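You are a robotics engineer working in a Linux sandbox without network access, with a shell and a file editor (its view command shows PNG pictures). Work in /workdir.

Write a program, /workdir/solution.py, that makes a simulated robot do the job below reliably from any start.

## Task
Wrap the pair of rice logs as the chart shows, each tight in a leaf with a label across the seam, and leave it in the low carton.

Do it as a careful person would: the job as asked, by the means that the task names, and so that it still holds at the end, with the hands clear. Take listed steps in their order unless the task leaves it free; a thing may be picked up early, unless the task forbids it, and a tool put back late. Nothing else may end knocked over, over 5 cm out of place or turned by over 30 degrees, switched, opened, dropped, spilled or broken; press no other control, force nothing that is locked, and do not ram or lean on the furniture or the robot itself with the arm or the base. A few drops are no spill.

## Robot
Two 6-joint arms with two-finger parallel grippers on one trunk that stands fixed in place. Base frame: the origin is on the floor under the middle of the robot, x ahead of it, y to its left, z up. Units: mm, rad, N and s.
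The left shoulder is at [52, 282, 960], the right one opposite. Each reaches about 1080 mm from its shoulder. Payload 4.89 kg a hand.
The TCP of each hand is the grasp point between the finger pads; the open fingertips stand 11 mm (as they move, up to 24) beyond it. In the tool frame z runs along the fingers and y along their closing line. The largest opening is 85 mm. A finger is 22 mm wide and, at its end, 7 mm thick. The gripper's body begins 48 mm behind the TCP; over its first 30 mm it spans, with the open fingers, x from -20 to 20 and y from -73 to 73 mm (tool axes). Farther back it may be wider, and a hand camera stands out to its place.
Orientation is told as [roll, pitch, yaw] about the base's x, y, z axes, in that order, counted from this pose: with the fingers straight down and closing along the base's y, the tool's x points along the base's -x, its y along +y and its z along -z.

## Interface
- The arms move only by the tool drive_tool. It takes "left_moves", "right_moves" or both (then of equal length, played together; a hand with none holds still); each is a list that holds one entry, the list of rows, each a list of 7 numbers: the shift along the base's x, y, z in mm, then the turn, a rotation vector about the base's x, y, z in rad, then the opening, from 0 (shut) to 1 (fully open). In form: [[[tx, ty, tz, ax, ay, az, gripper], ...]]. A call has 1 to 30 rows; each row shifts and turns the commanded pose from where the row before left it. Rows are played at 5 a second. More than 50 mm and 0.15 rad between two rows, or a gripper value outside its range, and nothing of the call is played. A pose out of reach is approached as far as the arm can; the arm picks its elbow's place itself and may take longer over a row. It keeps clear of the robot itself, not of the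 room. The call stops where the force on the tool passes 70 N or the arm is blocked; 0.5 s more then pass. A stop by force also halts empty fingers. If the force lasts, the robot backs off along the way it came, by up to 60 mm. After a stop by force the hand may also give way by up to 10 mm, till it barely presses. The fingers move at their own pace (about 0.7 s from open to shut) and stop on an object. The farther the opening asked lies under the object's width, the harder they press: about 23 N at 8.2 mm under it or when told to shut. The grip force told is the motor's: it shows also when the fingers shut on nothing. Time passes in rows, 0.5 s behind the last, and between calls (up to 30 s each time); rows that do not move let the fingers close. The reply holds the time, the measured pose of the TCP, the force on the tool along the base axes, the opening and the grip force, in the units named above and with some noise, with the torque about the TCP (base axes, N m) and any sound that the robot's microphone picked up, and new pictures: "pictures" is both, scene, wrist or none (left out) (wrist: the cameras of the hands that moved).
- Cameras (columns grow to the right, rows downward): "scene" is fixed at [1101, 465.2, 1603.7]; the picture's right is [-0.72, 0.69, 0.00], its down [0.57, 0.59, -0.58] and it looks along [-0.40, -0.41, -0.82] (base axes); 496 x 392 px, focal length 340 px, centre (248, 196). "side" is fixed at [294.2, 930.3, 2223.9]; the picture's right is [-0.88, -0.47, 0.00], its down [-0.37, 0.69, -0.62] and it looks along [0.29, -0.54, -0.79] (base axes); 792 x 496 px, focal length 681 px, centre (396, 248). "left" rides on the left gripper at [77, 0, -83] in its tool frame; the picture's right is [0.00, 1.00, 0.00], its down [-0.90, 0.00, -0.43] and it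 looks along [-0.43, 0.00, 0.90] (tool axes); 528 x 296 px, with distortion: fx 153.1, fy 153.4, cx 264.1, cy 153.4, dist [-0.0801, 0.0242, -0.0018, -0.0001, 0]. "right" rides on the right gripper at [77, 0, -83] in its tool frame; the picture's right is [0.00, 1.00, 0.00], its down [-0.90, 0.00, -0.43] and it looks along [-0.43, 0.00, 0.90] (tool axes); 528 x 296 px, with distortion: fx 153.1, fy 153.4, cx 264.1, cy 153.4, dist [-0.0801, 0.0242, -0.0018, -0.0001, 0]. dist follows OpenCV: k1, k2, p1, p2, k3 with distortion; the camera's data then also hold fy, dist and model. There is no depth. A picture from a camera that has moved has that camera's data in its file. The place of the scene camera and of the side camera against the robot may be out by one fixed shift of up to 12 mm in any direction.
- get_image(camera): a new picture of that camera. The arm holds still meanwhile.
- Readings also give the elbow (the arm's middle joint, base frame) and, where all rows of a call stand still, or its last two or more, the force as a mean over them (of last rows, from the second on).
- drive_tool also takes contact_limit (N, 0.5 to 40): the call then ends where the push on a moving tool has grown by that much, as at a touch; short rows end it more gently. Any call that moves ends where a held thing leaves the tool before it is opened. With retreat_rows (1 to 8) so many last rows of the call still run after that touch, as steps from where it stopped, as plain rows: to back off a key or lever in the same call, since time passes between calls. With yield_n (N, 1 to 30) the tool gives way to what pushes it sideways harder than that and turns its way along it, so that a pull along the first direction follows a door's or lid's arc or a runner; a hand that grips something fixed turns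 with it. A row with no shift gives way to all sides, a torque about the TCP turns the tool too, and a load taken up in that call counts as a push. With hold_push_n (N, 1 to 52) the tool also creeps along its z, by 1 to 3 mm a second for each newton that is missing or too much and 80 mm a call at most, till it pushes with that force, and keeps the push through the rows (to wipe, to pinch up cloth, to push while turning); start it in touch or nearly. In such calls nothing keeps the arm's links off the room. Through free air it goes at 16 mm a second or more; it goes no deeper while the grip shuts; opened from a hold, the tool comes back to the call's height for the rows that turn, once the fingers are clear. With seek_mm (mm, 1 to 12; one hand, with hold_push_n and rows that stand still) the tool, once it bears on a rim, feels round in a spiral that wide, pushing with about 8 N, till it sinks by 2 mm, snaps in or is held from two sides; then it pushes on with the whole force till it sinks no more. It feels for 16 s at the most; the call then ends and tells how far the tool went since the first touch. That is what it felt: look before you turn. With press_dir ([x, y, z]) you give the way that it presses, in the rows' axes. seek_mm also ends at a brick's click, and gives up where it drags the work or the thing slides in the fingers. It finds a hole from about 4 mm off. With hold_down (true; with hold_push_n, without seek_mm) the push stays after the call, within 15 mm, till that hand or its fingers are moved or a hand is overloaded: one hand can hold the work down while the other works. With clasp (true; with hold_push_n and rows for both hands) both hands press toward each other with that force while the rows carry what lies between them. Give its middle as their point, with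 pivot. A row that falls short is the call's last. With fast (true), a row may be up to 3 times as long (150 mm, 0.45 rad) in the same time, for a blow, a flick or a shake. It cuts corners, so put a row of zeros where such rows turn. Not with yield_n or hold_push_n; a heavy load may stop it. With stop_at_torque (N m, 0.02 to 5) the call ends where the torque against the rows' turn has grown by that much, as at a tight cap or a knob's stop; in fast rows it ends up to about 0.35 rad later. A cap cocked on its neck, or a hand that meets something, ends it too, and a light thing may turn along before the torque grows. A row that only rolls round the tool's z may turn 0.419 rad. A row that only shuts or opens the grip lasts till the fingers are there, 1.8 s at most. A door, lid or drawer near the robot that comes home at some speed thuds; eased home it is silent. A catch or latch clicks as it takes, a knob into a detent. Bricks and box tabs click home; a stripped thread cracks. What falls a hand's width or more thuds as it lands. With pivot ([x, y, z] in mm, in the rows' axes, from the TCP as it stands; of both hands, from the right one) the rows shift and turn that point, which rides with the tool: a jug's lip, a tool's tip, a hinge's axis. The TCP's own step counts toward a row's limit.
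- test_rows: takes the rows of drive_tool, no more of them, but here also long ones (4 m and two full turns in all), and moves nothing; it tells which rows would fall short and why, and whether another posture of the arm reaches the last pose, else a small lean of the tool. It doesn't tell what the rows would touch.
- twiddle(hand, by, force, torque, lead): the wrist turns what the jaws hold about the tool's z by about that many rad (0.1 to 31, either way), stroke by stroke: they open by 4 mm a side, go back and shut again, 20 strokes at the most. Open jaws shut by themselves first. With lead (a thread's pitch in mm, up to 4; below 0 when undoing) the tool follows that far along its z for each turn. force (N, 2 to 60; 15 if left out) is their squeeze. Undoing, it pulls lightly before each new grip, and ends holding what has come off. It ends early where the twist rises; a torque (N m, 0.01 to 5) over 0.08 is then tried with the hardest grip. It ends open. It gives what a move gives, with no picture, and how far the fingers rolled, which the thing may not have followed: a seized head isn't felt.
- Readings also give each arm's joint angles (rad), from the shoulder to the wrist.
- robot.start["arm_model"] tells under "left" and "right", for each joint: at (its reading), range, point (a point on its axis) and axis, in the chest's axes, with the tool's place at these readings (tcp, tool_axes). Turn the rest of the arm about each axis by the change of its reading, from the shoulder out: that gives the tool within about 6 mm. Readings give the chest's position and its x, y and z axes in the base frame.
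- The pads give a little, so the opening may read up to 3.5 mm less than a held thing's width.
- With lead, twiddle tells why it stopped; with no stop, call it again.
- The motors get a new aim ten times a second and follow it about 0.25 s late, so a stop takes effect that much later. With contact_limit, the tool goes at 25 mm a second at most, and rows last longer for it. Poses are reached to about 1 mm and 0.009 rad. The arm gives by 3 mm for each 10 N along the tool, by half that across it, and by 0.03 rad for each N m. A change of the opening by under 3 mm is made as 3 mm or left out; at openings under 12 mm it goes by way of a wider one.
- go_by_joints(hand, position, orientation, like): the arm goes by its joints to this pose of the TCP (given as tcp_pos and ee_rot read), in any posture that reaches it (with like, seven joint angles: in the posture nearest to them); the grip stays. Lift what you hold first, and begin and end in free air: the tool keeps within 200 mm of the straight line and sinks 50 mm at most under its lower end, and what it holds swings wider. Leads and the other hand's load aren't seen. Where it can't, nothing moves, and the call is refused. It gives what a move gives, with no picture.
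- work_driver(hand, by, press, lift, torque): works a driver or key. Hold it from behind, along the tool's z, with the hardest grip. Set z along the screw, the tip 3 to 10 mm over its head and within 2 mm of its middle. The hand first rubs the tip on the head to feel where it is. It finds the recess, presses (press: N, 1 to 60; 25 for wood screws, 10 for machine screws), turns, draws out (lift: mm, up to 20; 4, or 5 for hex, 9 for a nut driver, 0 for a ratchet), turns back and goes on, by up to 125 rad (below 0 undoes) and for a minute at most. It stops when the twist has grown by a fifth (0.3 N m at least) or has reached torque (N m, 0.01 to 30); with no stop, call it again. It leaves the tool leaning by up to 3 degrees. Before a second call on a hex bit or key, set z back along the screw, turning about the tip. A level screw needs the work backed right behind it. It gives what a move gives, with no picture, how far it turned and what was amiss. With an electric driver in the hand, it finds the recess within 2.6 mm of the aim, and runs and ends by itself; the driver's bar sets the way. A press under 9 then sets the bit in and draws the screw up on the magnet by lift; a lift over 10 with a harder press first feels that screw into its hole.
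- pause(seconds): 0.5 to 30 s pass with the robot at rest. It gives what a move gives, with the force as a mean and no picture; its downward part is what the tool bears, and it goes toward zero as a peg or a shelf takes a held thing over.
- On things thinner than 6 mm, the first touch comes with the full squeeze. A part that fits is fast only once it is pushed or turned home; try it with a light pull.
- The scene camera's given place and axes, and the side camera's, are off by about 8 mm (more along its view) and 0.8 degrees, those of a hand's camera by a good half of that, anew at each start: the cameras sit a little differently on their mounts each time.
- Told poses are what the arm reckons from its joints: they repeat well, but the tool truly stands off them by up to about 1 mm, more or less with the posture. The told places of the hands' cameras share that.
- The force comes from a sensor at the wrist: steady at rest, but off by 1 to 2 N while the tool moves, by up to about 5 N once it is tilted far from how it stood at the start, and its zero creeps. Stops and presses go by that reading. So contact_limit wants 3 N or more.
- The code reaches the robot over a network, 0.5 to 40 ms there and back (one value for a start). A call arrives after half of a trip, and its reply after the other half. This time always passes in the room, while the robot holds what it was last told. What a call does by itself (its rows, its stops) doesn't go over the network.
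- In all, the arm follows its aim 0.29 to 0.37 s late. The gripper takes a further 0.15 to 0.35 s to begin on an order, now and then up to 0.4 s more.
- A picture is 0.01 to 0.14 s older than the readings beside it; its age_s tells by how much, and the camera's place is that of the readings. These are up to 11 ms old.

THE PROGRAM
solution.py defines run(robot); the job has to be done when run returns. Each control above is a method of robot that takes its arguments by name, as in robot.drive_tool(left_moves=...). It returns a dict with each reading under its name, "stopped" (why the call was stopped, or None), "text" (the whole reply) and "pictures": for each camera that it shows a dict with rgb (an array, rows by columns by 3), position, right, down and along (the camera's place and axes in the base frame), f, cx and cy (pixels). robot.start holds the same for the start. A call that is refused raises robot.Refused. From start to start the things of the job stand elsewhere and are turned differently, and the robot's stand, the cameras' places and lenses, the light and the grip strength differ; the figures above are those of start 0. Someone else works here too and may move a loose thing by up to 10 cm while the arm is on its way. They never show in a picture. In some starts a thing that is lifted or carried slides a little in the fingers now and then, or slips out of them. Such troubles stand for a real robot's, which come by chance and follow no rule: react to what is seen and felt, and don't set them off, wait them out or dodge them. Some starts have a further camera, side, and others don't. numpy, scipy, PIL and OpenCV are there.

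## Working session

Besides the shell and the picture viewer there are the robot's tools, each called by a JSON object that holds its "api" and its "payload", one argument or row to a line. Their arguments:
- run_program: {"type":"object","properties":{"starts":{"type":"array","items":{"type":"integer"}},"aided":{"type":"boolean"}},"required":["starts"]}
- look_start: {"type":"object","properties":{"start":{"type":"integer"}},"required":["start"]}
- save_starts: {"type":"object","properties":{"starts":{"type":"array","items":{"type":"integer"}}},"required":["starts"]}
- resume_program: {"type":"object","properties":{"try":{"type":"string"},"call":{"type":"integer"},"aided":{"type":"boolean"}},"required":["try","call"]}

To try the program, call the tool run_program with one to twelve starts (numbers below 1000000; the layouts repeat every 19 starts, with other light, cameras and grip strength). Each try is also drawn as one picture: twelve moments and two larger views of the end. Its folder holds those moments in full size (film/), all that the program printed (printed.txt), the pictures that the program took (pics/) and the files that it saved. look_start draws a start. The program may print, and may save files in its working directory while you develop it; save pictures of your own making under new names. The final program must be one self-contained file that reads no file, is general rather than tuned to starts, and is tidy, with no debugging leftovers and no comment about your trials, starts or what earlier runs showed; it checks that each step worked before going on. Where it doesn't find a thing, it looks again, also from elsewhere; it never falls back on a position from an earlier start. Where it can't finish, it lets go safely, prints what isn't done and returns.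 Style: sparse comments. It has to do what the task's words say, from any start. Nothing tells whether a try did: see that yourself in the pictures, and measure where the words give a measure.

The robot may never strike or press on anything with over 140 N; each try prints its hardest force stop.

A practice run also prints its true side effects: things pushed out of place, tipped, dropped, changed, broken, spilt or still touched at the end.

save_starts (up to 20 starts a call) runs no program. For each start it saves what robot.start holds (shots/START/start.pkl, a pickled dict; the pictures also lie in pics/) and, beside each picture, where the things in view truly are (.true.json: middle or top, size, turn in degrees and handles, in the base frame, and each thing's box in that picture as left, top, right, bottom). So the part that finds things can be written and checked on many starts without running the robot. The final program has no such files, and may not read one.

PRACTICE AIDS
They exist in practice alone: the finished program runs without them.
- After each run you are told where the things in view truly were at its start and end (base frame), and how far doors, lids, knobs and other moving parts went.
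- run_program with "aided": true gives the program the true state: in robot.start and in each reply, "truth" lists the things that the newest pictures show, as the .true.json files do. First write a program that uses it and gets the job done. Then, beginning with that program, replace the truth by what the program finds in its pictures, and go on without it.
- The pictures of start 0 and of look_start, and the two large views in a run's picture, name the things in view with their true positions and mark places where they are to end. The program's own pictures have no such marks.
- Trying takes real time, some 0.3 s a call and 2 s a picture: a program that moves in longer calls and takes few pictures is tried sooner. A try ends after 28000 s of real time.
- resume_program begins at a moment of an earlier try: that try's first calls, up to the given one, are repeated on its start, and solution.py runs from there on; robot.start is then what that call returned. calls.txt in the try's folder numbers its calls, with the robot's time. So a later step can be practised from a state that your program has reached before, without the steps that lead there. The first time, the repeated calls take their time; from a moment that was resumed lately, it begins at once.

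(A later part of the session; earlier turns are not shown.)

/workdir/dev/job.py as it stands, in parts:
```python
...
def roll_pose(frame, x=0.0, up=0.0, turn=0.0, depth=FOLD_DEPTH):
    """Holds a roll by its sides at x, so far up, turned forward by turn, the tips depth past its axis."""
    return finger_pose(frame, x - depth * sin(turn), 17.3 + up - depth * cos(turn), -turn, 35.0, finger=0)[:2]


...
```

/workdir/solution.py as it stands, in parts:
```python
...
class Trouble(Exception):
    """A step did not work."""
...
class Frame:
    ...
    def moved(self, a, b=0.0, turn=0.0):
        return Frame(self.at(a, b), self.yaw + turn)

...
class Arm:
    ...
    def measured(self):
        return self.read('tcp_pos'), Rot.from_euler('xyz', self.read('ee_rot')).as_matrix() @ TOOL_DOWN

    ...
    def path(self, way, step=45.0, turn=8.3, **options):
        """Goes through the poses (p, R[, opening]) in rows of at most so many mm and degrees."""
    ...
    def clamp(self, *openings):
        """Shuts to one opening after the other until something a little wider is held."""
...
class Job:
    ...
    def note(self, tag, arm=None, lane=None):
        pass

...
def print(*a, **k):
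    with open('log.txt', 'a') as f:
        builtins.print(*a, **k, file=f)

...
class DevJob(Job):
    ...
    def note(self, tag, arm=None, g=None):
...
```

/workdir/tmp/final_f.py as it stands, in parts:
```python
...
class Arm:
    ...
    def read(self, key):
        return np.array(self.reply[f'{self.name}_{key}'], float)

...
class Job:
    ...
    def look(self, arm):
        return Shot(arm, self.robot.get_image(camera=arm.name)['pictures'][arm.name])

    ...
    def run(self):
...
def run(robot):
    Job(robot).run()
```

```bash
cd /workdir && wc -l dev/core.py dev/vis.py dev/job.py tmp/final_f.py && cat dev/job.py
```

```text
   262 dev/core.py
   416 dev/vis.py
   641 dev/job.py
  1295 tmp/final_f.py
  2614 total


# ---------------------------------------------------------------- poses

OVERHANG = 20.0
LOG_ON_LEAF = 111.0 - LEAF_LENGTH / 2
FOLD_DEPTH, GRIP_DEPTH = 2.8, 4.3
FLAT, SHORT_TAIL = 14.7, 25.0
STROKE = (-26, 19)

# The front fingertip's way over the log: ahead of its axis, above the board, the hand's tilt, the opening.
FOLD = [(-46, 40, 32, 18.9), (-40, 42, 30, 43.9), (-32, 42, 28.2, 63.5), (-10, 42, 31.8, 63.5), (2, 41, 34.2, 60.5),
        (6, 40, 38.8, 52.6), (9, 38, 43.2, 45.3), (13, 34, 40.6, 41.5), (17, 28, 28.8, 40.5), (19.5, 21, 14.6, 39.8)]

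# Places along the lane in which a roll is wound, mm.
TUCK_X, REST_X, LABEL_TIP_X, END_X = -22.0, -46.0, 38.0, 32.0


def finger_pose(frame, a, h, tilt, opening, b=0.0, finger=1, camera=-1):
    """Puts the inner tip of the forward finger (1), or the point between the tips (0), at (a, b, h).

    The fingers close along u and point forward by tilt; the camera is on the left (1) or right (-1).
    """
    R = rot(frame.v, -tilt) @ tool_axes(-UP, camera * frame.v)
    return frame.at(a, b, h) - R[:, 2] * tip_length(opening) - R[:, 1] * camera * finger * opening / 2, R, opening


def roll_pose(frame, x=0.0, up=0.0, turn=0.0, depth=FOLD_DEPTH):
    """Holds a roll by its sides at x, so far up, turned forward by turn, the tips depth past its axis."""
    return finger_pose(frame, x - depth * sin(turn), 17.3 + up - depth * cos(turn), -turn, 35.0, finger=0)[:2]


def watch_pose(roll, turn=0.0):
    return roll_pose(roll.moved(0, -15), 20 + 45 * sin(turn), 45 * cos(turn), turn)


def press_pose(leaf, a, h, lean):
    """Fingertips at a height over the leaf, side by side across it."""
    R = tool_axes(leaf.u * sin(lean) - UP * cos(lean), -leaf.u)
    return leaf.at(a, 0, h + 11 * abs(sin(lean))) - tip_length(44) * R[:, 2], R


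def log_pose(log, tilt, by_ends):
    """Holds the bare log, the fingers pointing forward by tilt. Held by its sides it tilts too, and drops back level."""
    if not by_ends:
        return roll_pose(log, -LOG_WIDTH / 2 * sin(tilt), 0, -tilt, 5.0)
    R = tool_axes(log.u * sin(tilt) - UP * cos(tilt), -log.u)
    return log.at(0, 0, LOG_WIDTH / 2) - (8.5 + tilt / 10) * R[:, 2], R


def pinch_pose(holder, place, skew, back=0.0):
    """Pinches the top of the label at that place, or stands so far back from it."""
    R = tool_axes(holder.u * cos(LABEL_SLOPE) - UP * sin(LABEL_SLOPE), holder.v) @ rot((0, 1, 0), -skew)
    return holder.world(on_plate(7 - back, place)) - tip_length(0) * R[:, 2], R


def label_pose(lane, x, h, skew):
    """Shut fingertips at (x, h) that point back along the lane and hold a label glue up."""
    R = finger_pose(lane, x, h, -55, 0, finger=0, camera=1)[1] @ rot((0, 1, 0), -skew)
    return lane.at(x, 0, h + 11 * sin(skew) * cos(55)) - tip_length(0) * R[:, 2], R


def leaned(pose, axis, angle, pivot):
    turn = rot(axis, angle)
    return pivot + turn @ (pose[0] - pivot), turn @ pose[1]


def within_reach(arm, make, angles=np.arange(0, 36, 1.0), spare=6):
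    """The first angle at which the arm reaches all the poses that make gives."""
    for angle in angles:
        if arm.spare(*make(angle)) >= spare:
            return angle
    raise Trouble('out of reach')


# ---------------------------------------------------------------- the job

def lies_on(log, leaf):
    a, b, h = leaf.local(log.o)
    return abs(a) < 65 and abs(b) < 22 and abs(h) < 5


def well_laid(log, leaf):
    a, b, _ = leaf.local(log.o)
    return abs(a - LOG_ON_LEAF) < 3.5 and abs(b) < 6 and abs(wrap(log.yaw - leaf.yaw, 180)) < 5


class Job:
    def __init__(self, robot):
        self.robot = robot
        self.left, self.right = Arm(robot, 'left'), Arm(robot, 'right')
        self.board = self.carton = self.holder = self.lane = None
        self.labels, self.spare_leaves, self.packed = [], [], {}
        self.labelled = False
        self.skew = None  # of the label in the right hand, if there is one
        self.aside = self.leeway = 0.0
        self.squeeze = 33.3  # the opening asked for on a roll

    def note(self, tag, arm=None, lane=None):
        pass

    # Looking

    def look(self, arm, tag=''):
        return Shot(arm, self.robot.get_image(camera=arm.name)['pictures'][arm.name])

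    def find(self, arm, name, spot, first, target):
        """What spot finds from the first pose or, failing that, from other sides."""
        distance = np.linalg.norm(first[0] - target) + 40
        for pose in (first, arm.view(target, distance, 35), arm.view(target, distance, -35, 10)):
            arm.travel(pose, over=None if np.linalg.norm(pose[0] - arm.p) < 130 else CRUISE_Z, opening=FULL_OPEN)
            found = spot(self.look(arm, name))
            if found:
                return found
        raise Trouble(f'the {name} is not in sight')

    def calibrate(self, arm, overview, leaves):
        """Fits the hand camera's mount to the leaves as seen from several sides."""
        shots = [overview]
        for roll in (-85, 0, 85):
            arm.travel(arm.view((leaves[0].o + leaves[1].o) / 2, 130, roll, 10, 25), over=None)
            shots.append(self.look(arm, 'cal'))
        leaves, fitting = align(shots, leaves, leaf_outline, LEAFY, (12, 6, 3, 2), calibrate=True)
        self.note('cal %.2f' % fitting)
        if fitting < 0.5:
            raise Trouble('the views of the leaves do not agree')
        return leaves

    def survey(self):
        def pair(shot):
            leaves = spot_leaves(shot)
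            return (shot, leaves) if len(leaves) == 2 else None
        left, right = self.left, self.right
        right.park()
        overview, leaves = self.find(left, 'pair of leaves', pair, left.view(WORK_SPOT, 280), WORK_SPOT)
        leaves = self.calibrate(left, overview, leaves)
        guess = leaves[0].toward(leaves[1], 0.5).moved(BOARD[0] / 2 + OVERHANG - LEAF_LENGTH / 2)
        self.board = spot_board(overview, guess) or guess
        self.note('board %s %.1f fit %.2f' % (guess.local(self.board.o), self.board.yaw - guess.yaw, spot_board.fit))
        left.park()
        pose = right.view(PACKING_SPOT, 290, 0, 15)
        right.travel(pose, opening=FULL_OPEN)
        self.calibrate(right, self.look(right, 'survey'), leaves)
        self.carton = self.find(right, 'carton', lambda shot: spot_carton(shot, self.board), pose, PACKING_SPOT)
        self.holder = self.find(right, 'label holder', spot_blue, pose, PACKING_SPOT)
        self.see_holder()
        right.park()

    def take_stock(self, spot, name):
        """Looks over the board and the tray."""
        middle = self.board.at(-20, 110)
        return self.find(self.left, name, spot, self.left.view(middle, 270), middle)

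    def see_holder(self):
        arm = self.right
        for _ in range(3):
            target = self.holder.world(on_plate(31, 0)) + 90 * self.holder.u
            arm.path([raised(arm.pose, max(0, 920 - arm.p[2]))])
            holder, self.labels = self.find(arm, 'next label', lambda shot: spot_holder(shot, self.holder),
                                            arm.view(target, 70, 0, 15), target)
            moved, self.holder = holder.distance(self.holder), holder
            if moved < 25:
                break

    def see_bed(self, arm, leaf):
        """The leaf as it lies now, and the log on it."""
        def spot(shot):
            logs = spot_logs(shot, leaf, (-110, 130), (-90, 90))
            found = min(spot_leaves(shot, logs), key=leaf.distance, default=leaf)
            guess = found.facing(leaf.yaw) if found.distance(leaf) < 50 else leaf
            (seen,), fitting = align([shot], [guess], leaf_outline, LEAFY)
            self.note('bed fit %.2f' % fitting)
            if logs and fitting > 0.35:
                return seen, align([shot], [min(logs, key=seen.distance)], log_outline, RICY, (5, 3))[0][0]
        return self.find(arm, 'leaf with its log', spot, arm.view(leaf.at(20), 100), leaf.at(20))

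    def see_roll(self, guess, turn=0.0):
        """The roll near the guess, and the picture of it."""
        def spot(shot):
            if spot_logs(shot, guess, (-70, 70), (-60, 60)):
                raise Trouble('the leaf has come open')
            roll = spot_roll(shot, guess)
            return roll and (roll, shot)
        roll, shot = self.find(self.left, 'roll', spot, self.left.reachable(*watch_pose(guess, turn)), guess.o)
        self.note('roll', roll, shot)
        return roll, shot

    # The log on its leaf

    def see_log(self, log, tilt, by_ends):
        """The log as it lies now, seen from over the grip."""
        def spot(shot):
            found = min(spot_logs(shot, log, (-130, 130), (-130, 130)), key=log.distance, default=None)
            return found and align([shot], [supported(shot, self.board, found)], log_outline, RICY, (5, 3))[0][0]
        arm = self.left
        for _ in range(4):
            seen = self.find(arm, 'log', spot, arm.reachable(*raised(log_pose(log, tilt, by_ends), 70)), log.o)
            moved, log = seen.distance(log), seen.facing(-20)
            if moved < 12:
                break
        return log

    def take_log(self, log, bed):
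        """Takes the log by its sides or, failing that, by its ends, which dent sooner. Tells the pose on the bed."""
        arm = self.left
        needed = [within_reach(arm, lambda tilt: [raised(log_pose(frame, tilt, False), 38)]) for frame in (log, bed)]
        for by_ends in (False, True) if needed[0] < 4 and needed[1] < 13 else (True, False):
            tilts = [max(needed)] * 2 if by_ends else needed
            log = self.see_log(log, tilts[0], by_ends)
            pose = log_pose(log, tilts[0], by_ends)
            width = LOG_LENGTH - 2.4 if by_ends else LOG_WIDTH
            arm.travel(raised(pose, 38), over=None, opening=width + 16)
            try:
                arm.feel(pose, 6, 3)
            except Stopped:
                arm.path([arm.reachable(*raised(pose, 70))], step=20)
                if self.see_log(log, tilts[0], by_ends).distance(log) > 6:
                    raise
                continue
            # Any nearer to the width, the jaws may jerk shut and dent the rice.
            arm.clamp(width - 4.4); self.note('log %s' % tilts, arm)
            return raised(log_pose(bed, tilts[1], by_ends), 0.7)
        raise Trouble('there is no room for the fingers beside the log')

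    def lay_log(self, log, leaf):
        arm, beds = self.left, [leaf.moved(a).facing(0) for a in (LOG_ON_LEAF, -LOG_ON_LEAF, 60, -60)]
        pose = self.take_log(log.facing(-20), max(beds, key=lambda bed: on_board(self.board, bed.o, 30)))
        arm.path([raised(arm.pose, 12)], step=12)
        arm.travel(raised(pose, 20), over=pose[0][2] + 20)
        arm.path([raised(pose, 8)], step=12)
        arm.feel(pose, 4, 6)
        arm.grip(arm.opening + 18)
        arm.path([raised(pose, 25), (*arm.reachable(*raised(pose, 60)), FULL_OPEN)], step=25)

    def at_edge(self, leaf):
        a, b, _ = self.board.local(leaf.at(-LEAF_LENGTH / 2))
        return abs(a + BOARD[0] / 2 + OVERHANG) < 8 and abs(b) < 85 and abs(wrap(leaf.yaw - self.board.yaw)) < 8

    def drag_leaf(self, leaf, log):
        """Presses on the leaf beside the log and draws both to the board's near edge."""
        arm, ahead = self.left, leaf.local(log.o)[0]
        if ahead < 0 and abs(wrap(leaf.yaw + 180 - self.board.yaw)) < 125:
            leaf, ahead = leaf.moved(0, 0, 180), -ahead
        home = self.board.moved(LEAF_LENGTH / 2 - BOARD[0] / 2 - OVERHANG, 65)
        spots = [a for a in range(-40, 77, 2) if abs(a - ahead) > 33 and on_board(self.board, leaf.at(a), 14)]
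        if not spots:
            raise Trouble('the leaf has slid off the board')
        a = min(spots, key=abs)
        way = [leaf.toward(home, t) for t in np.linspace(0, 1, 13)]
        lean = within_reach(arm, lambda lean: [press_pose(frame, a, 10, lean) for frame in way])
        arm.travel(arm.reachable(*press_pose(leaf, a, 45, lean)), over=None, opening=44)
        arm.path([press_pose(leaf, a, 8, lean)], step=20)
        arm.feel(press_pose(leaf, a, -4, lean), 3, 8); self.note('press', arm)
        h = np.clip(arm.p[2] - press_pose(leaf, a, 2, lean)[0][2], -4, 0)
        arm.path([press_pose(frame, a, h, lean) for frame in way], step=6, turn=4); self.note('dragged', arm)
        arm.path([arm.reachable(*raised(arm.pose, 50))], step=20)
        return home

    def make_bed(self, leaf, log):
        """Gets the leaf to hang over the board's edge with the log across it."""
        for _ in range(6):
            if not lies_on(log, leaf) or self.at_edge(leaf) and not well_laid(log, leaf):
                self.lay_log(log, leaf)
            elif not self.at_edge(leaf):
                leaf = self.drag_leaf(leaf, log)
            leaf, log = self.see_bed(self.left, leaf)
            self.note('bed %s %.1f' % (leaf.local(log.o)[:2], wrap(log.yaw - leaf.yaw, 180)))
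            if self.at_edge(leaf) and well_laid(log, leaf):
                return leaf, log
        raise Trouble('the log does not stay in its place on the leaf')

    # Rolling up

    def pinch_skew(self):
        """How far askew the fingers must take the next label to reach it."""
        place = self.labels[0]
        return within_reach(self.right, lambda skew: [pinch_pose(self.holder, place, skew, back) for back in (0, 50)])

    def choose_lane(self, tucker):
        """Where on the board, and which way, to roll: within reach and off any other leaf. Also the reach to spare."""
        options, skew = [], self.pinch_skew()
        limit = max([-BOARD[1] / 2] + [self.board.local(leaf.o)[1] + 44 for leaf in self.spare_leaves])
        for a, b, yaw in itertools.product(range(-36, 5, 4), range(12, 85, 8), range(-124, -84, 3)):
            lane = Frame(self.board.at(a, b), yaw)
            corners = self.board.local(lane.moved(5).world(box(116, 66, 0)))
            room = min(BOARD[0] / 2 - np.abs(corners[:, 0]).max(), BOARD[1] / 2 - corners[:, 1].max(),
                       corners[:, 1].min() - limit)
            if room < 0 or abs(self.right.roll_of(*label_pose(lane, 150, 100, skew))) > 168:
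                continue
            winding = [roll_pose(lane, *where) for where in ((-10, 30, -40), (END_X + 15, 0, 25), (END_X, 30))]
            tucking = [roll_pose(lane, *where) for where in ((85, 85), (2, 23, 65), (0, 30))]
            spare = min(self.left.spare(*winding), tucker.spare(*tucking))
            options.append((min(spare, 30) + min(room, 15), lane, spare))
        if not options:
            raise Trouble('there is no room to roll')
        return max(options, key=lambda option: option[0])[1:]

    def plan_fold(self, leaf):
        """The hand that folds this leaf, and the lane."""
        plans = []
        for arm in (self.left, self.right) if self.skew is None else (self.left,):
            lane, spare = self.choose_lane(arm)
< truncated lines 309-333 >
... > 3.5 + self.leeway or tail < 52 - 2 * self.leeway:
            self.leeway += 0.5
            raise Trouble('the fold is slack, or the log has turned in it')

    def lift_fold(self, arm, leaf):
        arm.path([arm.reachable(arm.p + 10 * leaf.u + up * UP, arm.R) for up in (30, 70)], step=15)
        arm.travel(roll_pose(self.lane, 85, 85), over=None, turn=4); self.note('hung', arm, self.lane)

    def tuck(self, arm):
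        """Lays the folded leaf down in the lane so that the long end trails ahead and the short end goes under the log."""
        def at(*where):
            return roll_pose(self.lane, *where)
        arm.path([at(85, 70), at(62, 63), at(44, 56, 3), at(27, 47, 16), at(15, 39, 38), at(7, 31, 56), at(2, 23, 65),
                  at(1, 14, 62)], step=8, turn=5.7); self.note('hung', arm, self.lane)
        arm.path([at(0, 8, 54), at(-3, 3.5, 46), at(-6, -0.3, 37)], step=2)
        arm.path([at(TUCK_X, -0.3, 37)], step=3); self.note('drawn', arm, self.lane)
        arm.grip(42)
        clear = arm.p + 10 * UP + 14 * self.lane.u, arm.R
        arm.path([(arm.p + 3 * UP + self.lane.u, arm.R), clear, backed(clear, 25)], step=6)

    def roll_up(self, leaf, log):
        leaf, log = self.make_bed(leaf, log)
        arm, self.lane = self.plan_fold(leaf)
        self.note('lane %s %.0f %s' % (self.board.local(self.lane.o)[:2], self.lane.yaw, arm.name))
        if arm is self.right:
            self.left.park()
            leaf, log = self.see_bed(arm, leaf)
        self.fold(arm, leaf, log)
        self.lift_fold(arm, leaf)
        self.tuck(arm)
        if arm is self.right:
            arm.park()
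        # The log lies where it was set down rather than in the middle of its still wide loop.
        laid = self.lane.moved(TUCK_X + 6)
        roll, shot = self.see_roll(laid)
        off = roll.local(laid.o)[0]
        return roll.moved(0.8 * off if abs(off) < 7 else 0), shot

    def take(self, roll, turn):
        arm, pose = self.left, roll_pose(roll, 0, 0, turn, GRIP_DEPTH)
        arm.travel(backed(pose, 36), over=None, opening=46)
        arm.feel(pose, 7, 2.5)
        arm.clamp(self.squeeze); self.note('take', arm)
        if arm.measured()[0][2] > pose[0][2] + 3:
            raise Trouble('a finger stands on the roll')
        # Grippers differ in strength, and in a weak grip the roll does not turn along.
        if arm.read('gripper_force') < 9:
            self.squeeze = max(self.squeeze - 0.8, 30.9)

    def turn(self, start, end, turns):
        """Turns the held roll between two angles while it goes from one frame to the other."""
        count = int(max(abs(turns[1] - turns[0]) / 7, start.distance(end) / 6)) + 1
        self.left.path([roll_pose(start.toward(end, t), 0, 0, np.interp(t, (0, 1), turns), GRIP_DEPTH)
                        for t in np.linspace(0, 1, count + 1)[1:]])

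    def release(self, arm):
        arm.grip(44)
        arm.path([backed(arm.pose, 30)], step=15)

    def stroke(self, roll, goal, turns=STROKE, aside=0.0, press=False):
        """Rolls on by one of the log's flats, holding the roll so far from its middle. Tells where to look for it."""
        if abs(wrap(roll.yaw - goal.yaw)) < 4:
            roll = Frame(roll.o, goal.yaw)
        start, end = roll.moved(0, -aside), goal.moved(0, -aside)
        try:
            self.take(start, turns[0])
            self.turn(start, end, (turns[0], turns[1] + 5 * press))
            if press:
                self.left.path([roll_pose(end, 0, -1.5, turns[1] + 7, GRIP_DEPTH)])
        except Trouble as trouble:
            print('A stroke failed:', trouble)
            self.aside = max(self.aside - 3.5, 18)
            goal = Frame((*self.left.p[:2], BOARD_Z), roll.yaw).moved(0, aside)
        self.release(self.left)
        return goal

    def tighten(self, roll, shot):
        """Rolls on until a short tail of leaf is left, and draws the roll back from the label's place."""
        rest = self.lane.moved(REST_X)
        for _ in range(8):
            tail = tail_of(shot, roll)
            if tail > 70:
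                raise Trouble('the leaf has come open')
            if tail > SHORT_TAIL:
                goal = Frame(roll.at(FLAT), self.lane.yaw) if tail > SHORT_TAIL + FLAT else rest
                roll = self.stroke(roll, goal, press=True)
            elif roll.distance(rest) > 8:
                roll = self.stroke(roll, rest, (0, 0))
            else:
                return roll
            roll, shot = self.see_roll(roll)
        raise Trouble('the roll does not turn')

    # The label

    def fetch_label(self):
        arm = self.right
        self.see_holder()
        skew = self.pinch_skew()

        def at(back):
            return pinch_pose(self.holder, self.labels[0], skew, back)

        arm.travel(at(50), over=920, opening=20)
        arm.path([at(20)], step=20)
        arm.feel(at(0), 6, 2)
        arm.grip(0); self.note('label skew %.0f' % skew, arm)
        face = self.holder.u * sin(LABEL_SLOPE) + UP * cos(LABEL_SLOPE)
        peeled = at(-12)[0] + 32 * face
        arm.path([arm.reachable(peeled + d * face, arm.R) for d in (0, 25)], step=8)
        self.labels, self.skew = self.labels[1:] or self.labels, skew

    def put_label(self, roll):
        """Holds the label on the board, glue up, sets the seam down on it and rolls on."""
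        left, right, lane = self.left, self.right, self.lane
        if self.skew is None:
            self.fetch_label()
        right.travel(label_pose(lane, LABEL_TIP_X + 90, 120, self.skew), over=960)
        way = (60, 60), (40, 40), (15, 15), (0, 7.5)
        right.path([label_pose(lane, LABEL_TIP_X + d, h, self.skew) for d, h in way], step=15)
        for turn in (0, -12):
            roll, shot = self.see_roll(roll, turn)
            label = spot_label(shot, lane.moved(LABEL_TIP_X - 55))
            self.note('laid', label, shot)
            if label:
                break
        else:
            self.skew = None
            raise Trouble('the label does not lie on the board')
        start, flat, end = (label.moved(a) for a in (5, 7.3, 10.5))
        self.take(roll, STROKE[0])
        left.path([roll_pose(roll, 0, 50, -33, GRIP_DEPTH), roll_pose(start, 19, 50, -33, GRIP_DEPTH)], step=12)
        left.path([roll_pose(start, d, h, -33, GRIP_DEPTH) for d, h in ((18, 36), (0, 0.3))], step=4)
        self.labelled, self.skew = True, None
        self.note('landed', left, lane)
        self.turn(start, flat, (-33, -26))
        right.path([raised(right.pose, 4)])
        right.grip(14)
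        right.path([(right.p + 20 * lane.u + 8 * UP, right.R)], step=2)
        right.path([(right.p + 100 * lane.u + 80 * UP, right.R)])
        self.turn(flat, end, (-26, -16))
        self.release(left)
        right.park()
        return end

    def wind(self, roll):
        """Rolls on until the label is wound on and lies on top. The fingers keep beside it while its glue is bare."""
        self.aside, end, goal = LABEL_WIDTH / 2 + 14.5, 1, roll
        for _ in range(12):
            roll, shot = self.see_roll(goal, 16)
            turn = label_turn(shot, roll)
            if abs(turn) < 25:
                # The label's leading end shows only from farther ahead.
                self.left.travel(self.left.reachable(*watch_pose(roll, 40)), over=None)
                ahead = label_turn(self.look(self.left, 'ahead'), roll); self.note('ahead %d' % ahead)
                if not -60 < ahead < -14:
                    return roll
            # A roll that has fallen back is taken by its other end, if that is in reach, and pressed down.
            fallen = roll.local(goal.o)[0] > 6
            goal = self.lane.moved(min(END_X, self.lane.local(roll.o)[0] + FLAT))
            if self.left.spare(roll_pose(goal.moved(0, self.aside), turn=STROKE[1] + 7)) < 5:
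                end = 1
            elif fallen:
                end = -end
            bare = abs(turn) > 135
            goal = self.stroke(roll, goal, aside=end * self.aside if bare else 0, press=bare and fallen)
        raise Trouble('the label does not come up')

    # The carton

    def carry(self, roll, goal, aim=None):
        """Takes a roll by its sides to the goal, which aim may correct from the view above it."""
        def pose(frame, lean):
            axis = frame.moved(0, 0, goal.facing(-90, 90).yaw - goal.yaw).u
            return leaned(roll_pose(frame, 0, 0, 0, 5.0), axis, lean, frame.at(0, 0, 17))
        roll = roll.facing(goal.yaw)
        arm = max(self.left, self.right, key=lambda arm: min(arm.spare(pose(roll, 0), pose(goal, 0)), 10))
        lean = within_reach(arm, lambda lean: [raised(pose(frame, lean), 45) for frame in (roll, goal)])
        self.note('carry %s %.0f' % (arm.name, lean))
        if arm is self.right:
            self.left.park()
            roll = self.find(arm, 'roll', lambda shot: spot_roll(shot, roll), arm.reachable(*watch_pose(roll)), roll.o)
        here = pose(roll, lean)
        arm.travel(backed(here, 38), over=None, opening=48)
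        arm.feel(here, 7, 2.5)
        arm.clamp(self.squeeze, self.squeeze - 1.8); self.note('take', arm)
        arm.path([raised(here, 12)], step=12)
        over = pose(goal, lean)[0][2] + TABLE_Z + CARTON[2] + 18 - goal.o[2]
        arm.travel(raised(pose(goal, lean), over - pose(goal, lean)[0][2]), over=over)
        there = pose(aim(self.look(arm, 'aim')) if aim else goal, lean)
        arm.travel(raised(there, over - there[0][2]), over=None)
        arm.feel(there, 4, 6)
        arm.grip(44)
        arm.path([backed(arm.pose, 30), arm.reachable(*raised(there, 70))], step=20)
        return arm

    def place(self, side):
        """Where a roll is to lie in the carton."""
        carton = self.carton.facing(-90, 90)
        return Frame(carton.at(27 * side, 0, CARTON_Z - TABLE_Z), carton.yaw)

    def pack(self, roll):
        side = -1 if 1 in self.packed else 1

        def aim(shot):
            (near,), fitting = align([shot], [self.carton], carton_outline, BROWNISH, (6, 3, 2))
            self.note('aim %s %.2f' % (self.carton.local(near.o), fitting))
            self.carton = near if fitting > 0.3 else spot_carton(shot, self.board) or self.carton
            return self.place(side)

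        arm = self.carry(roll, self.place(side), aim)
        for side in [side, *self.packed]:
            self.inspect(arm, side)
        if arm is self.right:
            arm.park()

    def inspect(self, arm, side):
        """Counts a roll as packed if it lies in its place with the label up."""
        def spot(shot):
            roll = spot_roll(shot, place, 16)
            return roll and (roll, label_turn(shot, roll))
        place = self.place(side)
        self.packed.pop(side, None)
        roll, turn = self.find(arm, 'packed roll', spot, arm.reachable(*raised(watch_pose(place), 25)), place.o)
        self.note('packed %s %s' % (place.local(roll.o), turn), None, place)
        if abs(turn) > 40:
            self.carry(roll, self.lane)
            raise Trouble('the label is not up')
        self.packed[side] = roll

    # The whole

    def let_go(self):
        """Sets down what the hands hold, but for a label, and takes them up."""
        for arm in (self.right, self.left):
            with contextlib.suppress(Stopped):
                if arm.holding:
                    arm.feel(raised(arm.pose, TABLE_Z + 20 - arm.p[2]), 4, np.inf)
                if arm.width > 25 or arm is self.right and self.skew is None:
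                    arm.grip(min(FULL_OPEN, arm.width + 10))
                if arm.p[2] < CRUISE_Z:
                    arm.path([backed(arm.pose, 30)], step=15)
                    arm.path([arm.reachable(*raised(arm.pose, 50))], step=25)
        with contextlib.suppress(Stopped):
            self.right.park(0 if self.skew is not None else FULL_OPEN)

    def drop_label(self):
        """Leaves the label that the right hand holds on a corner of the board."""
        arm = self.right
        arm.travel(arm.view(self.board.at(-50, -100), 130))
        arm.feel(backed(arm.pose, -65), 3, np.inf)
        arm.grip(20)
        arm.park()

    def wrap_log(self, leaves_left):
        """Takes one log to a roll with its seam beside the label's place, from whatever state it is in."""
        def spot(shot):
            logs = spot_logs(shot, Frame((0, 0, TRAY_Z), 0), (560, 975), (-200, 700))
            logs = [supported(shot, self.board, log) for log in logs]
            leaves = spot_leaves(shot, logs)
            if len(leaves) < leaves_left:
                roll = len(logs) < leaves_left and spot_loose_roll(shot, self.board, self.packed.values())
                return roll and (leaves, None, roll)
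            leaves = align([shot], leaves, leaf_outline, LEAFY)[0]
            return logs and (leaves, min(logs, key=lambda log: (-log.o[2], log.o[0])), None)

        leaves, log, roll = self.take_stock(spot, 'log')
        if roll:
            return self.tighten(*self.see_roll(roll.facing(self.lane.yaw)))
        self.spare_leaves = leaves[1:]
        return self.tighten(*self.roll_up(leaves[0].facing(self.board.yaw - 30), log))

    def find_roll(self):
        """Finds the labelled roll, wherever it has come to lie, and brings it to the lane."""
        def spot(shot):
            return spot_loose_roll(shot, self.board, self.packed.values())
        try:
            roll = self.take_stock(spot, 'roll')
            roll = self.see_roll(roll.facing(self.lane.yaw))[0]
        except Trouble:
            self.left.park()
            roll = self.find(self.right, 'roll', spot, self.right.view(self.carton.o, 200), self.carton.o)
        if abs(roll.o[2] - BOARD_Z) < 5 and roll.distance(self.lane) < 55 and abs(wrap(roll.yaw - self.lane.yaw)) < 20:
            return roll
        self.right.park()
        self.carry(roll, self.lane)
        self.right.park()
        return self.lane

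    def make_roll(self, leaves_left):
        self.labelled = False
        for tries_left in range(8, -1, -1):
            try:
                roll = self.find_roll() if self.labelled else self.put_label(self.wrap_log(leaves_left))
                return self.pack(self.wind(roll))
            except Trouble as trouble:
                if not tries_left:
                    raise
                print('Trying again:', trouble)
                self.note('trouble', None, getattr(self, 'lane', None))
                self.let_go()

    def run(self):
        try:
            self.survey()
            for leaves_left in (2, 1):
                self.make_roll(leaves_left)
            print('Both rolls are wrapped, labelled and in the carton.')
        except (Trouble, self.robot.Refused) as trouble:
            print(f'Not done: {2 - len(self.packed)} of the two rolls not wrapped, labelled and packed, since {trouble}.')
            self.let_go()
        with contextlib.suppress(Stopped):
            self.left.park()
            if self.skew is not None:
                self.drop_label()
```

```bash
cd /workdir && sed -n 305,340p dev/job.py; cat dev/core.py; cat dev/final.py
```

```text
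        return max(plans, key=lambda plan: plan[0])[1:]

    def fold(self, arm, leaf, log):
        """Lifts the leaf's overhanging end with a fingertip, takes it over the log and pinches it to both sides."""
        def at(*where):
            return finger_pose(edge, *where)

        edge = leaf.moved(-LEAF_LENGTH / 2)
        s = edge.local(log.o)[0] - 0.5
        over = [at(s + a, *rest) for a, *rest in FOLD]
        arm.travel(at(-30, 40, 45, 0), over=None, opening=0)
        arm.path([at(-15, -12, 45, 0), at(3, -13, 45, 0), at(12, 3, 48, 0), at(34, 9, 48, 0), at(48, 24, 42, 0),
                  at(s - 50, 36, 32, 0)], step=10)
        arm.path(over[:3], step=8)
        arm.path(over[3:5], step=6, turn=4.6)
        arm.path(over[5:8], step=3, turn=4.6); self.note('hung', arm, edge.moved(s))
        tilt = within_reach(arm, lambda tilt: [roll_pose(edge, s, 0, -tilt)], spare=1)
        down = [pose for pose, row in zip(over[8:], FOLD[8:]) if row[2] > tilt]
        arm.path([*down, (*roll_pose(edge, s, -0.6, -tilt), 39)], step=4, turn=4.6); self.note('down', arm)
        arm.clamp(33, 31); self.note('fold', arm, edge.moved(s))
        shot = self.look(arm, 'arch')
        arch, tail = arch_of(shot, edge.moved(s)), tail_of(shot, edge.moved(s)); self.note('arch %.1f tail %d' % (arch, tail))
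        if arch > 3.5 + self.leeway or tail < 52 - 2 * self.leeway:
            self.leeway += 0.5
            raise Trouble('the fold is slack, or the log has turned in it')

    def lift_fold(self, arm, leaf):
        arm.path([arm.reachable(arm.p + 10 * leaf.u + up * UP, arm.R) for up in (30, 70)], step=15)
        arm.travel(roll_pose(self.lane, 85, 85), over=None, turn=4); self.note('hung', arm, self.lane)

    def tuck(self, arm):
        """Lays the folded leaf down in the lane so that the long end trails ahead and the short end goes under the log."""
        def at(*where):
            return roll_pose(self.lane, *where)
        arm.path([at(85, 70), at(62, 63), at(44, 56, 3), at(27, 47, 16), at(15, 39, 38), at(7, 31, 56), at(2, 23, 65),
                  at(1, 14, 62)], step=8, turn=5.7); self.note('hung', arm, self.lane)
"""Wraps two rice logs in leaves, labels them across the seam and lays them in the carton.

Each log is laid across a leaf whose end hangs over the board's edge. A fingertip takes that end
over the log, the hand tucks it under, and the roll is turned on stroke by stroke. The other hand
holds a label on the board, glue up, and the roll takes it up as it turns.
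"""
import contextlib
import itertools

import cv2
import numpy as np
from scipy.optimize import least_squares
from scipy.spatial.transform import Rotation as Rot

UP = np.array([0.0, 0.0, 1.0])
TOOL_DOWN = np.diag([-1.0, 1.0, -1.0])

# Arm geometry, mm.
PLANE_OFFSET, WRIST_LINK, HAND_LENGTH, ARM_REACH = 134.0, 100.0, 242.0, 802.0
FULL_OPEN = 85.0

# Heights and sizes of the things, mm, and angles, degrees.
TABLE_Z, BOARD_Z, TRAY_Z, CARTON_Z, CRUISE_Z = 740.0, 765.0, 744.0, 744.0, 900.0
BOARD, CARTON = (180.0, 270.0), (170.0, 140.0, 40.0)
LEAF_LENGTH, LEAF_WIDTH = 165.0, 70.0
LOG_LENGTH, LOG_WIDTH, ROLL_RADIUS = 58.0, 33.0, 18.2
LABEL_LENGTH, LABEL_WIDTH, LABEL_ARC = 62.0, 28.0, 186.0
LABEL_SLOPE, LABEL_TOP, LABEL_PLACES = 52.7, 118.0, (27.0, -27.0)
PLATE_EDGE, PLATE_HALF = 40.5, 64.0

# Where the hands first look, over the table's left and right halves.
WORK_SPOT, PACKING_SPOT = np.array([780, 170, BOARD_Z]), np.array([850, -230, BOARD_Z])


class Trouble(Exception):
    """A step did not work."""


class Stopped(Trouble):
    """The robot ended a move early."""


def unit(v):
    v = np.asarray(v, float)
    return v / np.linalg.norm(v)


def rot(axis, deg):
    return Rot.from_rotvec(unit(axis) * np.radians(deg)).as_matrix()


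def sin(deg):
    return np.sin(np.radians(deg))


def cos(deg):
    return np.cos(np.radians(deg))


def heading(v):
    return np.degrees(np.arctan2(v[1], v[0]))


def wrap(deg, period=360):
    return (deg + period / 2) % period - period / 2


def tool_axes(z, x):
    z = unit(z)
    x = unit(x - z * (x @ z))
    return np.column_stack([x, np.cross(z, x), z])


def tip_length(width):
    """How far the fingertips stand beyond the TCP."""
    return np.sqrt(57.5 ** 2 - (width / 2 - 5.5) ** 2) - 33


def backed(pose, distance):
    return pose[0] - distance * pose[1][:, 2], pose[1]


def raised(pose, height):
    return pose[0] + height * UP, pose[1]


class Frame:
    """A level frame: u ahead, v to its left, heights from the origin."""

    def __init__(self, origin, yaw):
        self.o, self.yaw = np.array(origin, float), yaw
        self.u = np.array([cos(yaw), sin(yaw), 0.0])
        self.v = np.cross(UP, self.u)
        self.axes = np.column_stack([self.u, self.v, UP])

    def at(self, a, b=0.0, h=0.0):
        return self.o + self.axes @ (a, b, h)

    def world(self, points):
        return self.o + np.asarray(points, float) @ self.axes.T

    def local(self, points):
        return (np.asarray(points, float) - self.o) @ self.axes

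    def moved(self, a, b=0.0, turn=0.0):
        return Frame(self.at(a, b), self.yaw + turn)

    def toward(self, other, share):
        return Frame(self.o + (other.o - self.o) * share, self.yaw + wrap(other.yaw - self.yaw) * share)

    def facing(self, yaw, period=180):
        """The same thing's frame, turned by whole periods to face as near that way as it can."""
        return Frame(self.o, yaw + wrap(self.yaw - yaw, period))

    def distance(self, other):
        return np.linalg.norm((other.o - self.o)[:2])


class Arm:
    def __init__(self, robot, name):
        self.robot, self.name = robot, name
        self.side = 1 if name == 'left' else -1
        self.shoulder = np.array(robot.start['chest position']) + robot.start['arm_model'][name]['point'][0]
        self.mount = np.zeros(6)
        self.reply = robot.start
        self.opening = min(FULL_OPEN, self.width)
        self.p, self.R = self.measured()

    def read(self, key):
        return np.array(self.reply[f'{self.name}_{key}'], float)

    @property
    def width(self):
        return float(self.read('gripper_width'))

    @property
    def holding(self):
        return self.read('gripper_force') > 1.5 and self.width > 25

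    @property
    def pose(self):
        return self.p, self.R

    def measured(self):
        return self.read('tcp_pos'), Rot.from_euler('xyz', self.read('ee_rot')).as_matrix() @ TOOL_DOWN

    def _wrist(self, p, z):
        """The last wrist link's direction, and the reach to spare, for a tool at p that points along z."""
        w = p - HAND_LENGTH * z - self.shoulder
        pan = heading(w) + self.side * np.degrees(np.arcsin(PLANE_OFFSET / np.hypot(*w[:2])))
        out = np.array([cos(pan), sin(pan), 0.0])
        link = unit(np.cross(z, np.cross(UP, out)))
        joint = w - WRIST_LINK * link
        return link, ARM_REACH - np.hypot(joint @ out, joint[2])

    def spare(self, *poses):
        return min(self._wrist(p, R[:, 2])[1] for p, R in (pose[:2] for pose in poses))

    def roll_of(self, p, R):
        home = -self._wrist(p, R[:, 2])[0]
        return np.degrees(np.arctan2(R[:, 0] @ np.cross(R[:, 2], home), R[:, 0] @ home))

    def rolled(self, p, z, roll):
        return p, tool_axes(z, rot(z, roll) @ -self._wrist(p, z)[0])

    def outward(self, p):
        return unit((p - self.shoulder) * (1, 1, 0))

    def reachable(self, p, R):
        """The pose, drawn toward the shoulder if it lies too far."""
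        return p + min(0, self.spare((p, R))) * self.outward(p), R

    def _rows(self, way, step, turn):
        """The rows through the way, and the pose after each."""
        p, R, opening, rows, poses = self.p, self.R, self.opening, [], []
        for pose in way:
            opening = pose[2] if len(pose) > 2 else opening
            shift, spin = pose[0] - p, Rot.from_matrix(pose[1] @ R.T).as_rotvec()
            n = max(1, int(np.ceil(max(np.linalg.norm(shift) / step, np.degrees(np.linalg.norm(spin)) / turn))))
            rows += [[float(v) for v in (*shift / n, *spin / n, opening / FULL_OPEN)]] * n
            poses += [(p + shift * t, Rot.from_rotvec(spin * t).as_matrix() @ R, opening) for t in np.arange(1, n + 1) / n]
            p, R = pose[:2]
        return rows, poses

    def _play(self, rows, options):
        """Tells why the rows were stopped, if they were."""
        for i in range(0, len(rows), 30):
            self.reply = self.robot.drive_tool(**{f'{self.name}_moves': [rows[i:i + 30]]}, **options)
            self.opening = rows[i:i + 30][-1][6] * FULL_OPEN
            if self.reply['stopped']:
                return self.reply['stopped']

    def path(self, way, step=45.0, turn=8.3, **options):
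        """Goes through the poses (p, R[, opening]) in rows of at most so many mm and degrees."""
        for _ in range(4):
            rows, poses = self._rows(way, step, turn)
            stop = self._play(rows, options)
            if not stop:
                self.p, self.R = poses[-1][:2]
                return
            self.p, self.R = self.measured()
            # A loss that the grip force does not bear out is no reason to stop.
            if 'held thing' not in stop or not self.holding:
                break
            way = poses[np.argmin([np.linalg.norm(pose[0] - self.p) for pose in poses]):]
        raise Stopped(stop)

    def feel(self, pose, limit, slack):
        """Goes to the pose gently; a touch may end the move only within the slack of it."""
        try:
            self.path([pose], step=5, contact_limit=limit)
        except Stopped:
            if np.linalg.norm(self.p - pose[0]) > slack:
                raise

    def grip(self, opening):
        self.path([(self.p, self.R, opening)])

    def clamp(self, *openings):
        """Shuts to one opening after the other until something a little wider is held."""
        for opening in openings:
            with contextlib.suppress(Stopped):
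                self.grip(opening)
            if self.holding and 0.9 < self.width - opening < 8:
                return
            self.grip(opening + 10)
        raise Trouble(f'the {self.name} hand missed its grip')

    def route(self, pose, over=None):
        """Poses that lead up to a height, across without winding the wrist through its stop, and down."""
        p0, p1 = self.p.copy(), pose[0].copy()
        if over is not None:
            p0[2], p1[2] = max(p0[2], over), max(p1[2], over)
        r0, r1 = self.roll_of(p0, self.R), self.roll_of(p1, pose[1])
        z0, z1 = self.R[:, 2], pose[1][:, 2]
        n = int(max(np.linalg.norm(p1 - p0) / 42, np.hypot(r1 - r0, np.degrees(np.arccos(min(1, z0 @ z1)))) / 7)) + 1
        way = [(p0, self.R)] if p0[2] > self.p[2] else []
        way += [self.rolled(p0 + (p1 - p0) * t, unit(z0 + (z1 - z0) * t), r0 + (r1 - r0) * t)
                for t in np.linspace(0, 1, n + 1)[1:]]
        way = [self.reachable(*w) for w in way]
        return (way if p1[2] > pose[0][2] else way[:-1]) + [pose]

    def travel(self, pose, over=CRUISE_Z, opening=None, **pace):
        way = self.route(pose[:2], over)
        self.path(way if opening is None else [(*w, opening) for w in way], **pace)
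        self.p, self.R = self.measured()

    def park(self, opening=FULL_OPEN):
        p = self.shoulder + (540, 15 * self.side, 20)
        if np.linalg.norm(p - self.p) > 10:
            self.travel(self.rolled(p, -UP, 0), opening=opening)

    def view(self, target, distance, roll=0.0, lean=0.0, beyond=0.0):
        """A pose that shows the target, leaning outward as far as the reach asks."""
        target = np.asarray(target, float)
        while True:
            z = sin(lean) * self.outward(target) - cos(lean) * UP
            p, R = self.rolled(target - distance * z, z, roll)
            pose = p - beyond * R[:, 0], R
            if self.spare(pose) > 10 or lean >= 50:
                return pose
            lean += 2.5
import re
s = ''.join(open(f'dev/{n}.py').read() for n in ('core', 'vis', 'job'))
s = s.replace("    def note(self, tag, arm=None, lane=None):\n        pass\n\n", '')
s = re.sub(r"\n *self\.note\(.*", '', s)
s = re.sub(r"; self\.note\(.*", '', s)
s = re.sub(r"\n *spot_\w+\.fit = .*", '', s)
s = s.replace("def look(self, arm, tag=''):", "def look(self, arm):")
s = re.sub(r"self\.look\(([\w.]+), (?:'\w+'|name)\)", r"self.look(\1)", s)
s = s.rstrip('\n') + "\n\n\ndef run(robot):\n    Job(robot).run()\n"
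assert 'note' not in s and '.fit ' not in s
open('solution.py', 'w').write(s)
```

```bash
cd /workdir && cp tmp/final_f.py solution.py && cat tmp/fz.py; ls; ls runs 2>/dev/null | tail -20; diff <(python3 - <<'E'
import re
s = ''.join(open(f'dev/{n}.py').read() for n in ('core', 'vis', 'job'))
s = s.replace("    def note(self, tag, arm=None, lane=None):\n        pass\n\n", '')
s = re.sub(r"\n *self\.note\(.*", '', s)
s = re.sub(r"; self\.note\(.*", '', s)
s = re.sub(r"\n *spot_\w+\.fit = .*", '', s)
s = s.replace("def look(self, arm, tag=''):", "def look(self, arm):")
s = re.sub(r"self\.look\(([\w.]+), (?:'\w+'|name)\)", r"self.look(\1)", s)
print(s.rstrip('\n') + "\n\n\ndef run(robot):\n    Job(robot).run()")
E
) tmp/final_f.py
```

```text
exec(open('dev/state.py').read())
for r in sys.argv[1:]:
  for d in sorted(glob.glob(f'runs/{r}_start*')):
    s=''
    for f,c,t in pics(d):
        pic=json.load(open(f[:-4]+'.json')); sh=A(); sh.position=np.array(pic['position']); sh.axes=np.column_stack([pic[k] for k in ('right','down','along')])
        p,R=tool_of(sh)
        if 795<p[2]<815: s+=' %.1f(%.0f)'%(p[2],np.degrees(np.arcsin(R[2,1])))
    print(d[5:],s)
__pycache__
dev
pics
runs
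shots
solution.py
start0
tmp
086_start418
087_start414
088_start414
089_start420
089_start421
089_start422
089_start424
089_start425
089_start426
089_start429
089_start431
089_start433
089_start435
089_start438
089_start442
090_start425
091_start425
092_start425
093_start425
094_start425
1054d1053
<         start, end = roll.moved(0, -aside), goal.moved(0, -aside)
1056,1057c1055,1056
<             self.take(start, turns[0])
<             self.turn(start, end, (turns[0], turns[1] + 5 * press))
---
>             self.take(roll.moved(0, -aside), turns[0])
>             self.turn(roll.moved(0, -aside), goal.moved(0, -aside), turns)
1059c1058
<                 self.left.path([roll_pose(end, 0, -1.5, turns[1] + 7, GRIP_DEPTH)])
---
>                 self.left.path([roll_pose(goal, 0, -1.5, turns[1] + 2, GRIP_DEPTH)])
1076c1075
<                 roll = self.stroke(roll, goal, press=True)
---
>                 roll = self.stroke(roll, goal, (STROKE[0], STROKE[1] + 5), press=True)
1136c1135
<         self.aside, end, goal = LABEL_WIDTH / 2 + 14.5, 1, roll
---
>         self.aside = LABEL_WIDTH / 2 + 14.5
1138c1137
<             roll, shot = self.see_roll(goal, 16)
---
>             roll, shot = self.see_roll(roll, 16)
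1146,1147d1144
<             # A roll that has fallen back is taken by its other end, if that is in reach, and pressed down.
<             fallen = roll.local(goal.o)[0] > 6
1149,1154c1146
<             if self.left.spare(roll_pose(goal.moved(0, self.aside), turn=STROKE[1] + 7)) < 5:
<                 end = 1
<             elif fallen:
<                 end = -end
<             bare = abs(turn) > 135
<             goal = self.stroke(roll, goal, aside=end * self.aside if bare else 0, press=bare and fallen)
---
>             roll = self.stroke(roll, goal, aside=self.aside if abs(turn) > 135 else 0)
```

```bash
cd /workdir && python3 tmp/fz.py 086 089 2>&1 | cut -c1-200; for s in 421 424 435 438; do echo == $s; cat runs/089_start$s/printed.txt; done
```

```text
086_start407  801.4(-0) 801.6(-0) 801.8(-0)
086_start408  801.6(0) 800.9(-0) 801.5(0)
086_start409  801.7(0) 801.3(0)
086_start410  800.7(0) 801.3(0) 801.4(0)
086_start411  801.0(0) 802.2(-0)
086_start412  801.1(-0) 802.5(0) 801.7(-0)
086_start413  801.6(-0) 801.8(0) 801.7(-0)
086_start414  801.5(-0) 801.0(0)
086_start415  801.1(-0) 801.9(-0)
086_start416  802.3(-0) 802.1(-0)
086_start417  800.9(-0) 801.5(-0)
086_start418  801.8(-0) 801.7(-0)
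089_start420  801.3(-0) 801.9(0)
089_start421  807.4(-1) 800.6(0) 802.1(-0) 800.6(0)
089_start422  801.3(-0) 802.0(-0)
089_start424  806.7(-1) 801.7(-0) 801.9(0)
089_start425  801.7(0) 801.4(-0)
089_start426  802.0(0) 801.6(0)
089_start429  801.4(0) 801.9(0)
089_start431  801.6(0) 802.0(0)
089_start433  801.6(-0) 801.7(0)
089_start435  801.3(-0) 802.6(-0) 800.9(-0)
089_start438  802.2(-2) 801.1(-2) 802.3(0) 801.0(0)
089_start442  800.9(-0) 801.3(-0)
== 421
Trying again: stopped in row 6 (left hand): the held thing left the tool; the commanded pose is now the measured one
Trying again: the fold is slack, or the log has turned in it
Both rolls are wrapped, labelled and in the carton.
== 424
Trying again: the fold is slack, or the log has turned in it
Both rolls are wrapped, labelled and in the carton.
== 435
Trying again: the fold is slack, or the log has turned in it
Both rolls are wrapped, labelled and in the carton.
== 438
Trying again: the fold is slack, or the log has turned in it
Trying again: the fold is slack, or the log has turned in it
Both rolls are wrapped, labelled and in the carton.
```

```bash
cd /workdir && python3 - <<'E'
p='dev/job.py'
s=open(p).read()
old="""        arm.path([*down, (*roll_pose(edge, s, -0.6, -tilt), 39)], step=4, turn=4.6); self.note('down', arm)
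        arm.clamp(33, 31); self.note('fold', arm, edge.moved(s))
"""
new="""        pinch = roll_pose(edge, s, -0.6, -tilt)
        arm.path([*down, (*pinch, 39)], step=4, turn=4.6); self.note('down', arm)
        arm.clamp(33, 31); self.note('fold', arm, edge.moved(s))
        if arm.measured()[0][2] > pinch[0][2] + 3.5:
            raise Trouble('a finger stands on the log')
"""
assert old in s
open(p,'w').write(s.replace(old,new))
E
python3 dev/final.py && cp solution.py tmp/final_g.py && python3 -m pyflakes solution.py 2>&1 | head; time python3 dev/dry3.py 1 3 8 17 2>&1 | tail -30
```

```text
python3.13: No module named pyflakes
1 t420 242 (0, 'left', ['lay_log', 'make_bed', 'roll_up']) (154, 'right', ['grip', 'put_label', 'make_roll']) 
     Both rolls are wrapped, labelled and in the carton.;
3 t398 232 (0, 'left', ['travel', 'find', 'take_stock']) (154, 'right', ['grip', 'put_label', 'make_roll']) 
     Both rolls are wrapped, labelled and in the carton.;
8 t411 236 (0, 'left', ['lift_fold', 'roll_up', 'wrap_log']) (154, 'left', ['turn', 'put_label', 'make_roll']) 
     Both rolls are wrapped, labelled and in the carton.;
17 t413 238 (0, 'right', ['fetch_label', 'put_label', 'make_roll']) (154, 'right', ['grip', 'put_label', 'make_roll']) 
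     Both rolls are wrapped, labelled and in the carton.;
real	0m12.378s
user	0m12.523s
sys	0m0.048s
```

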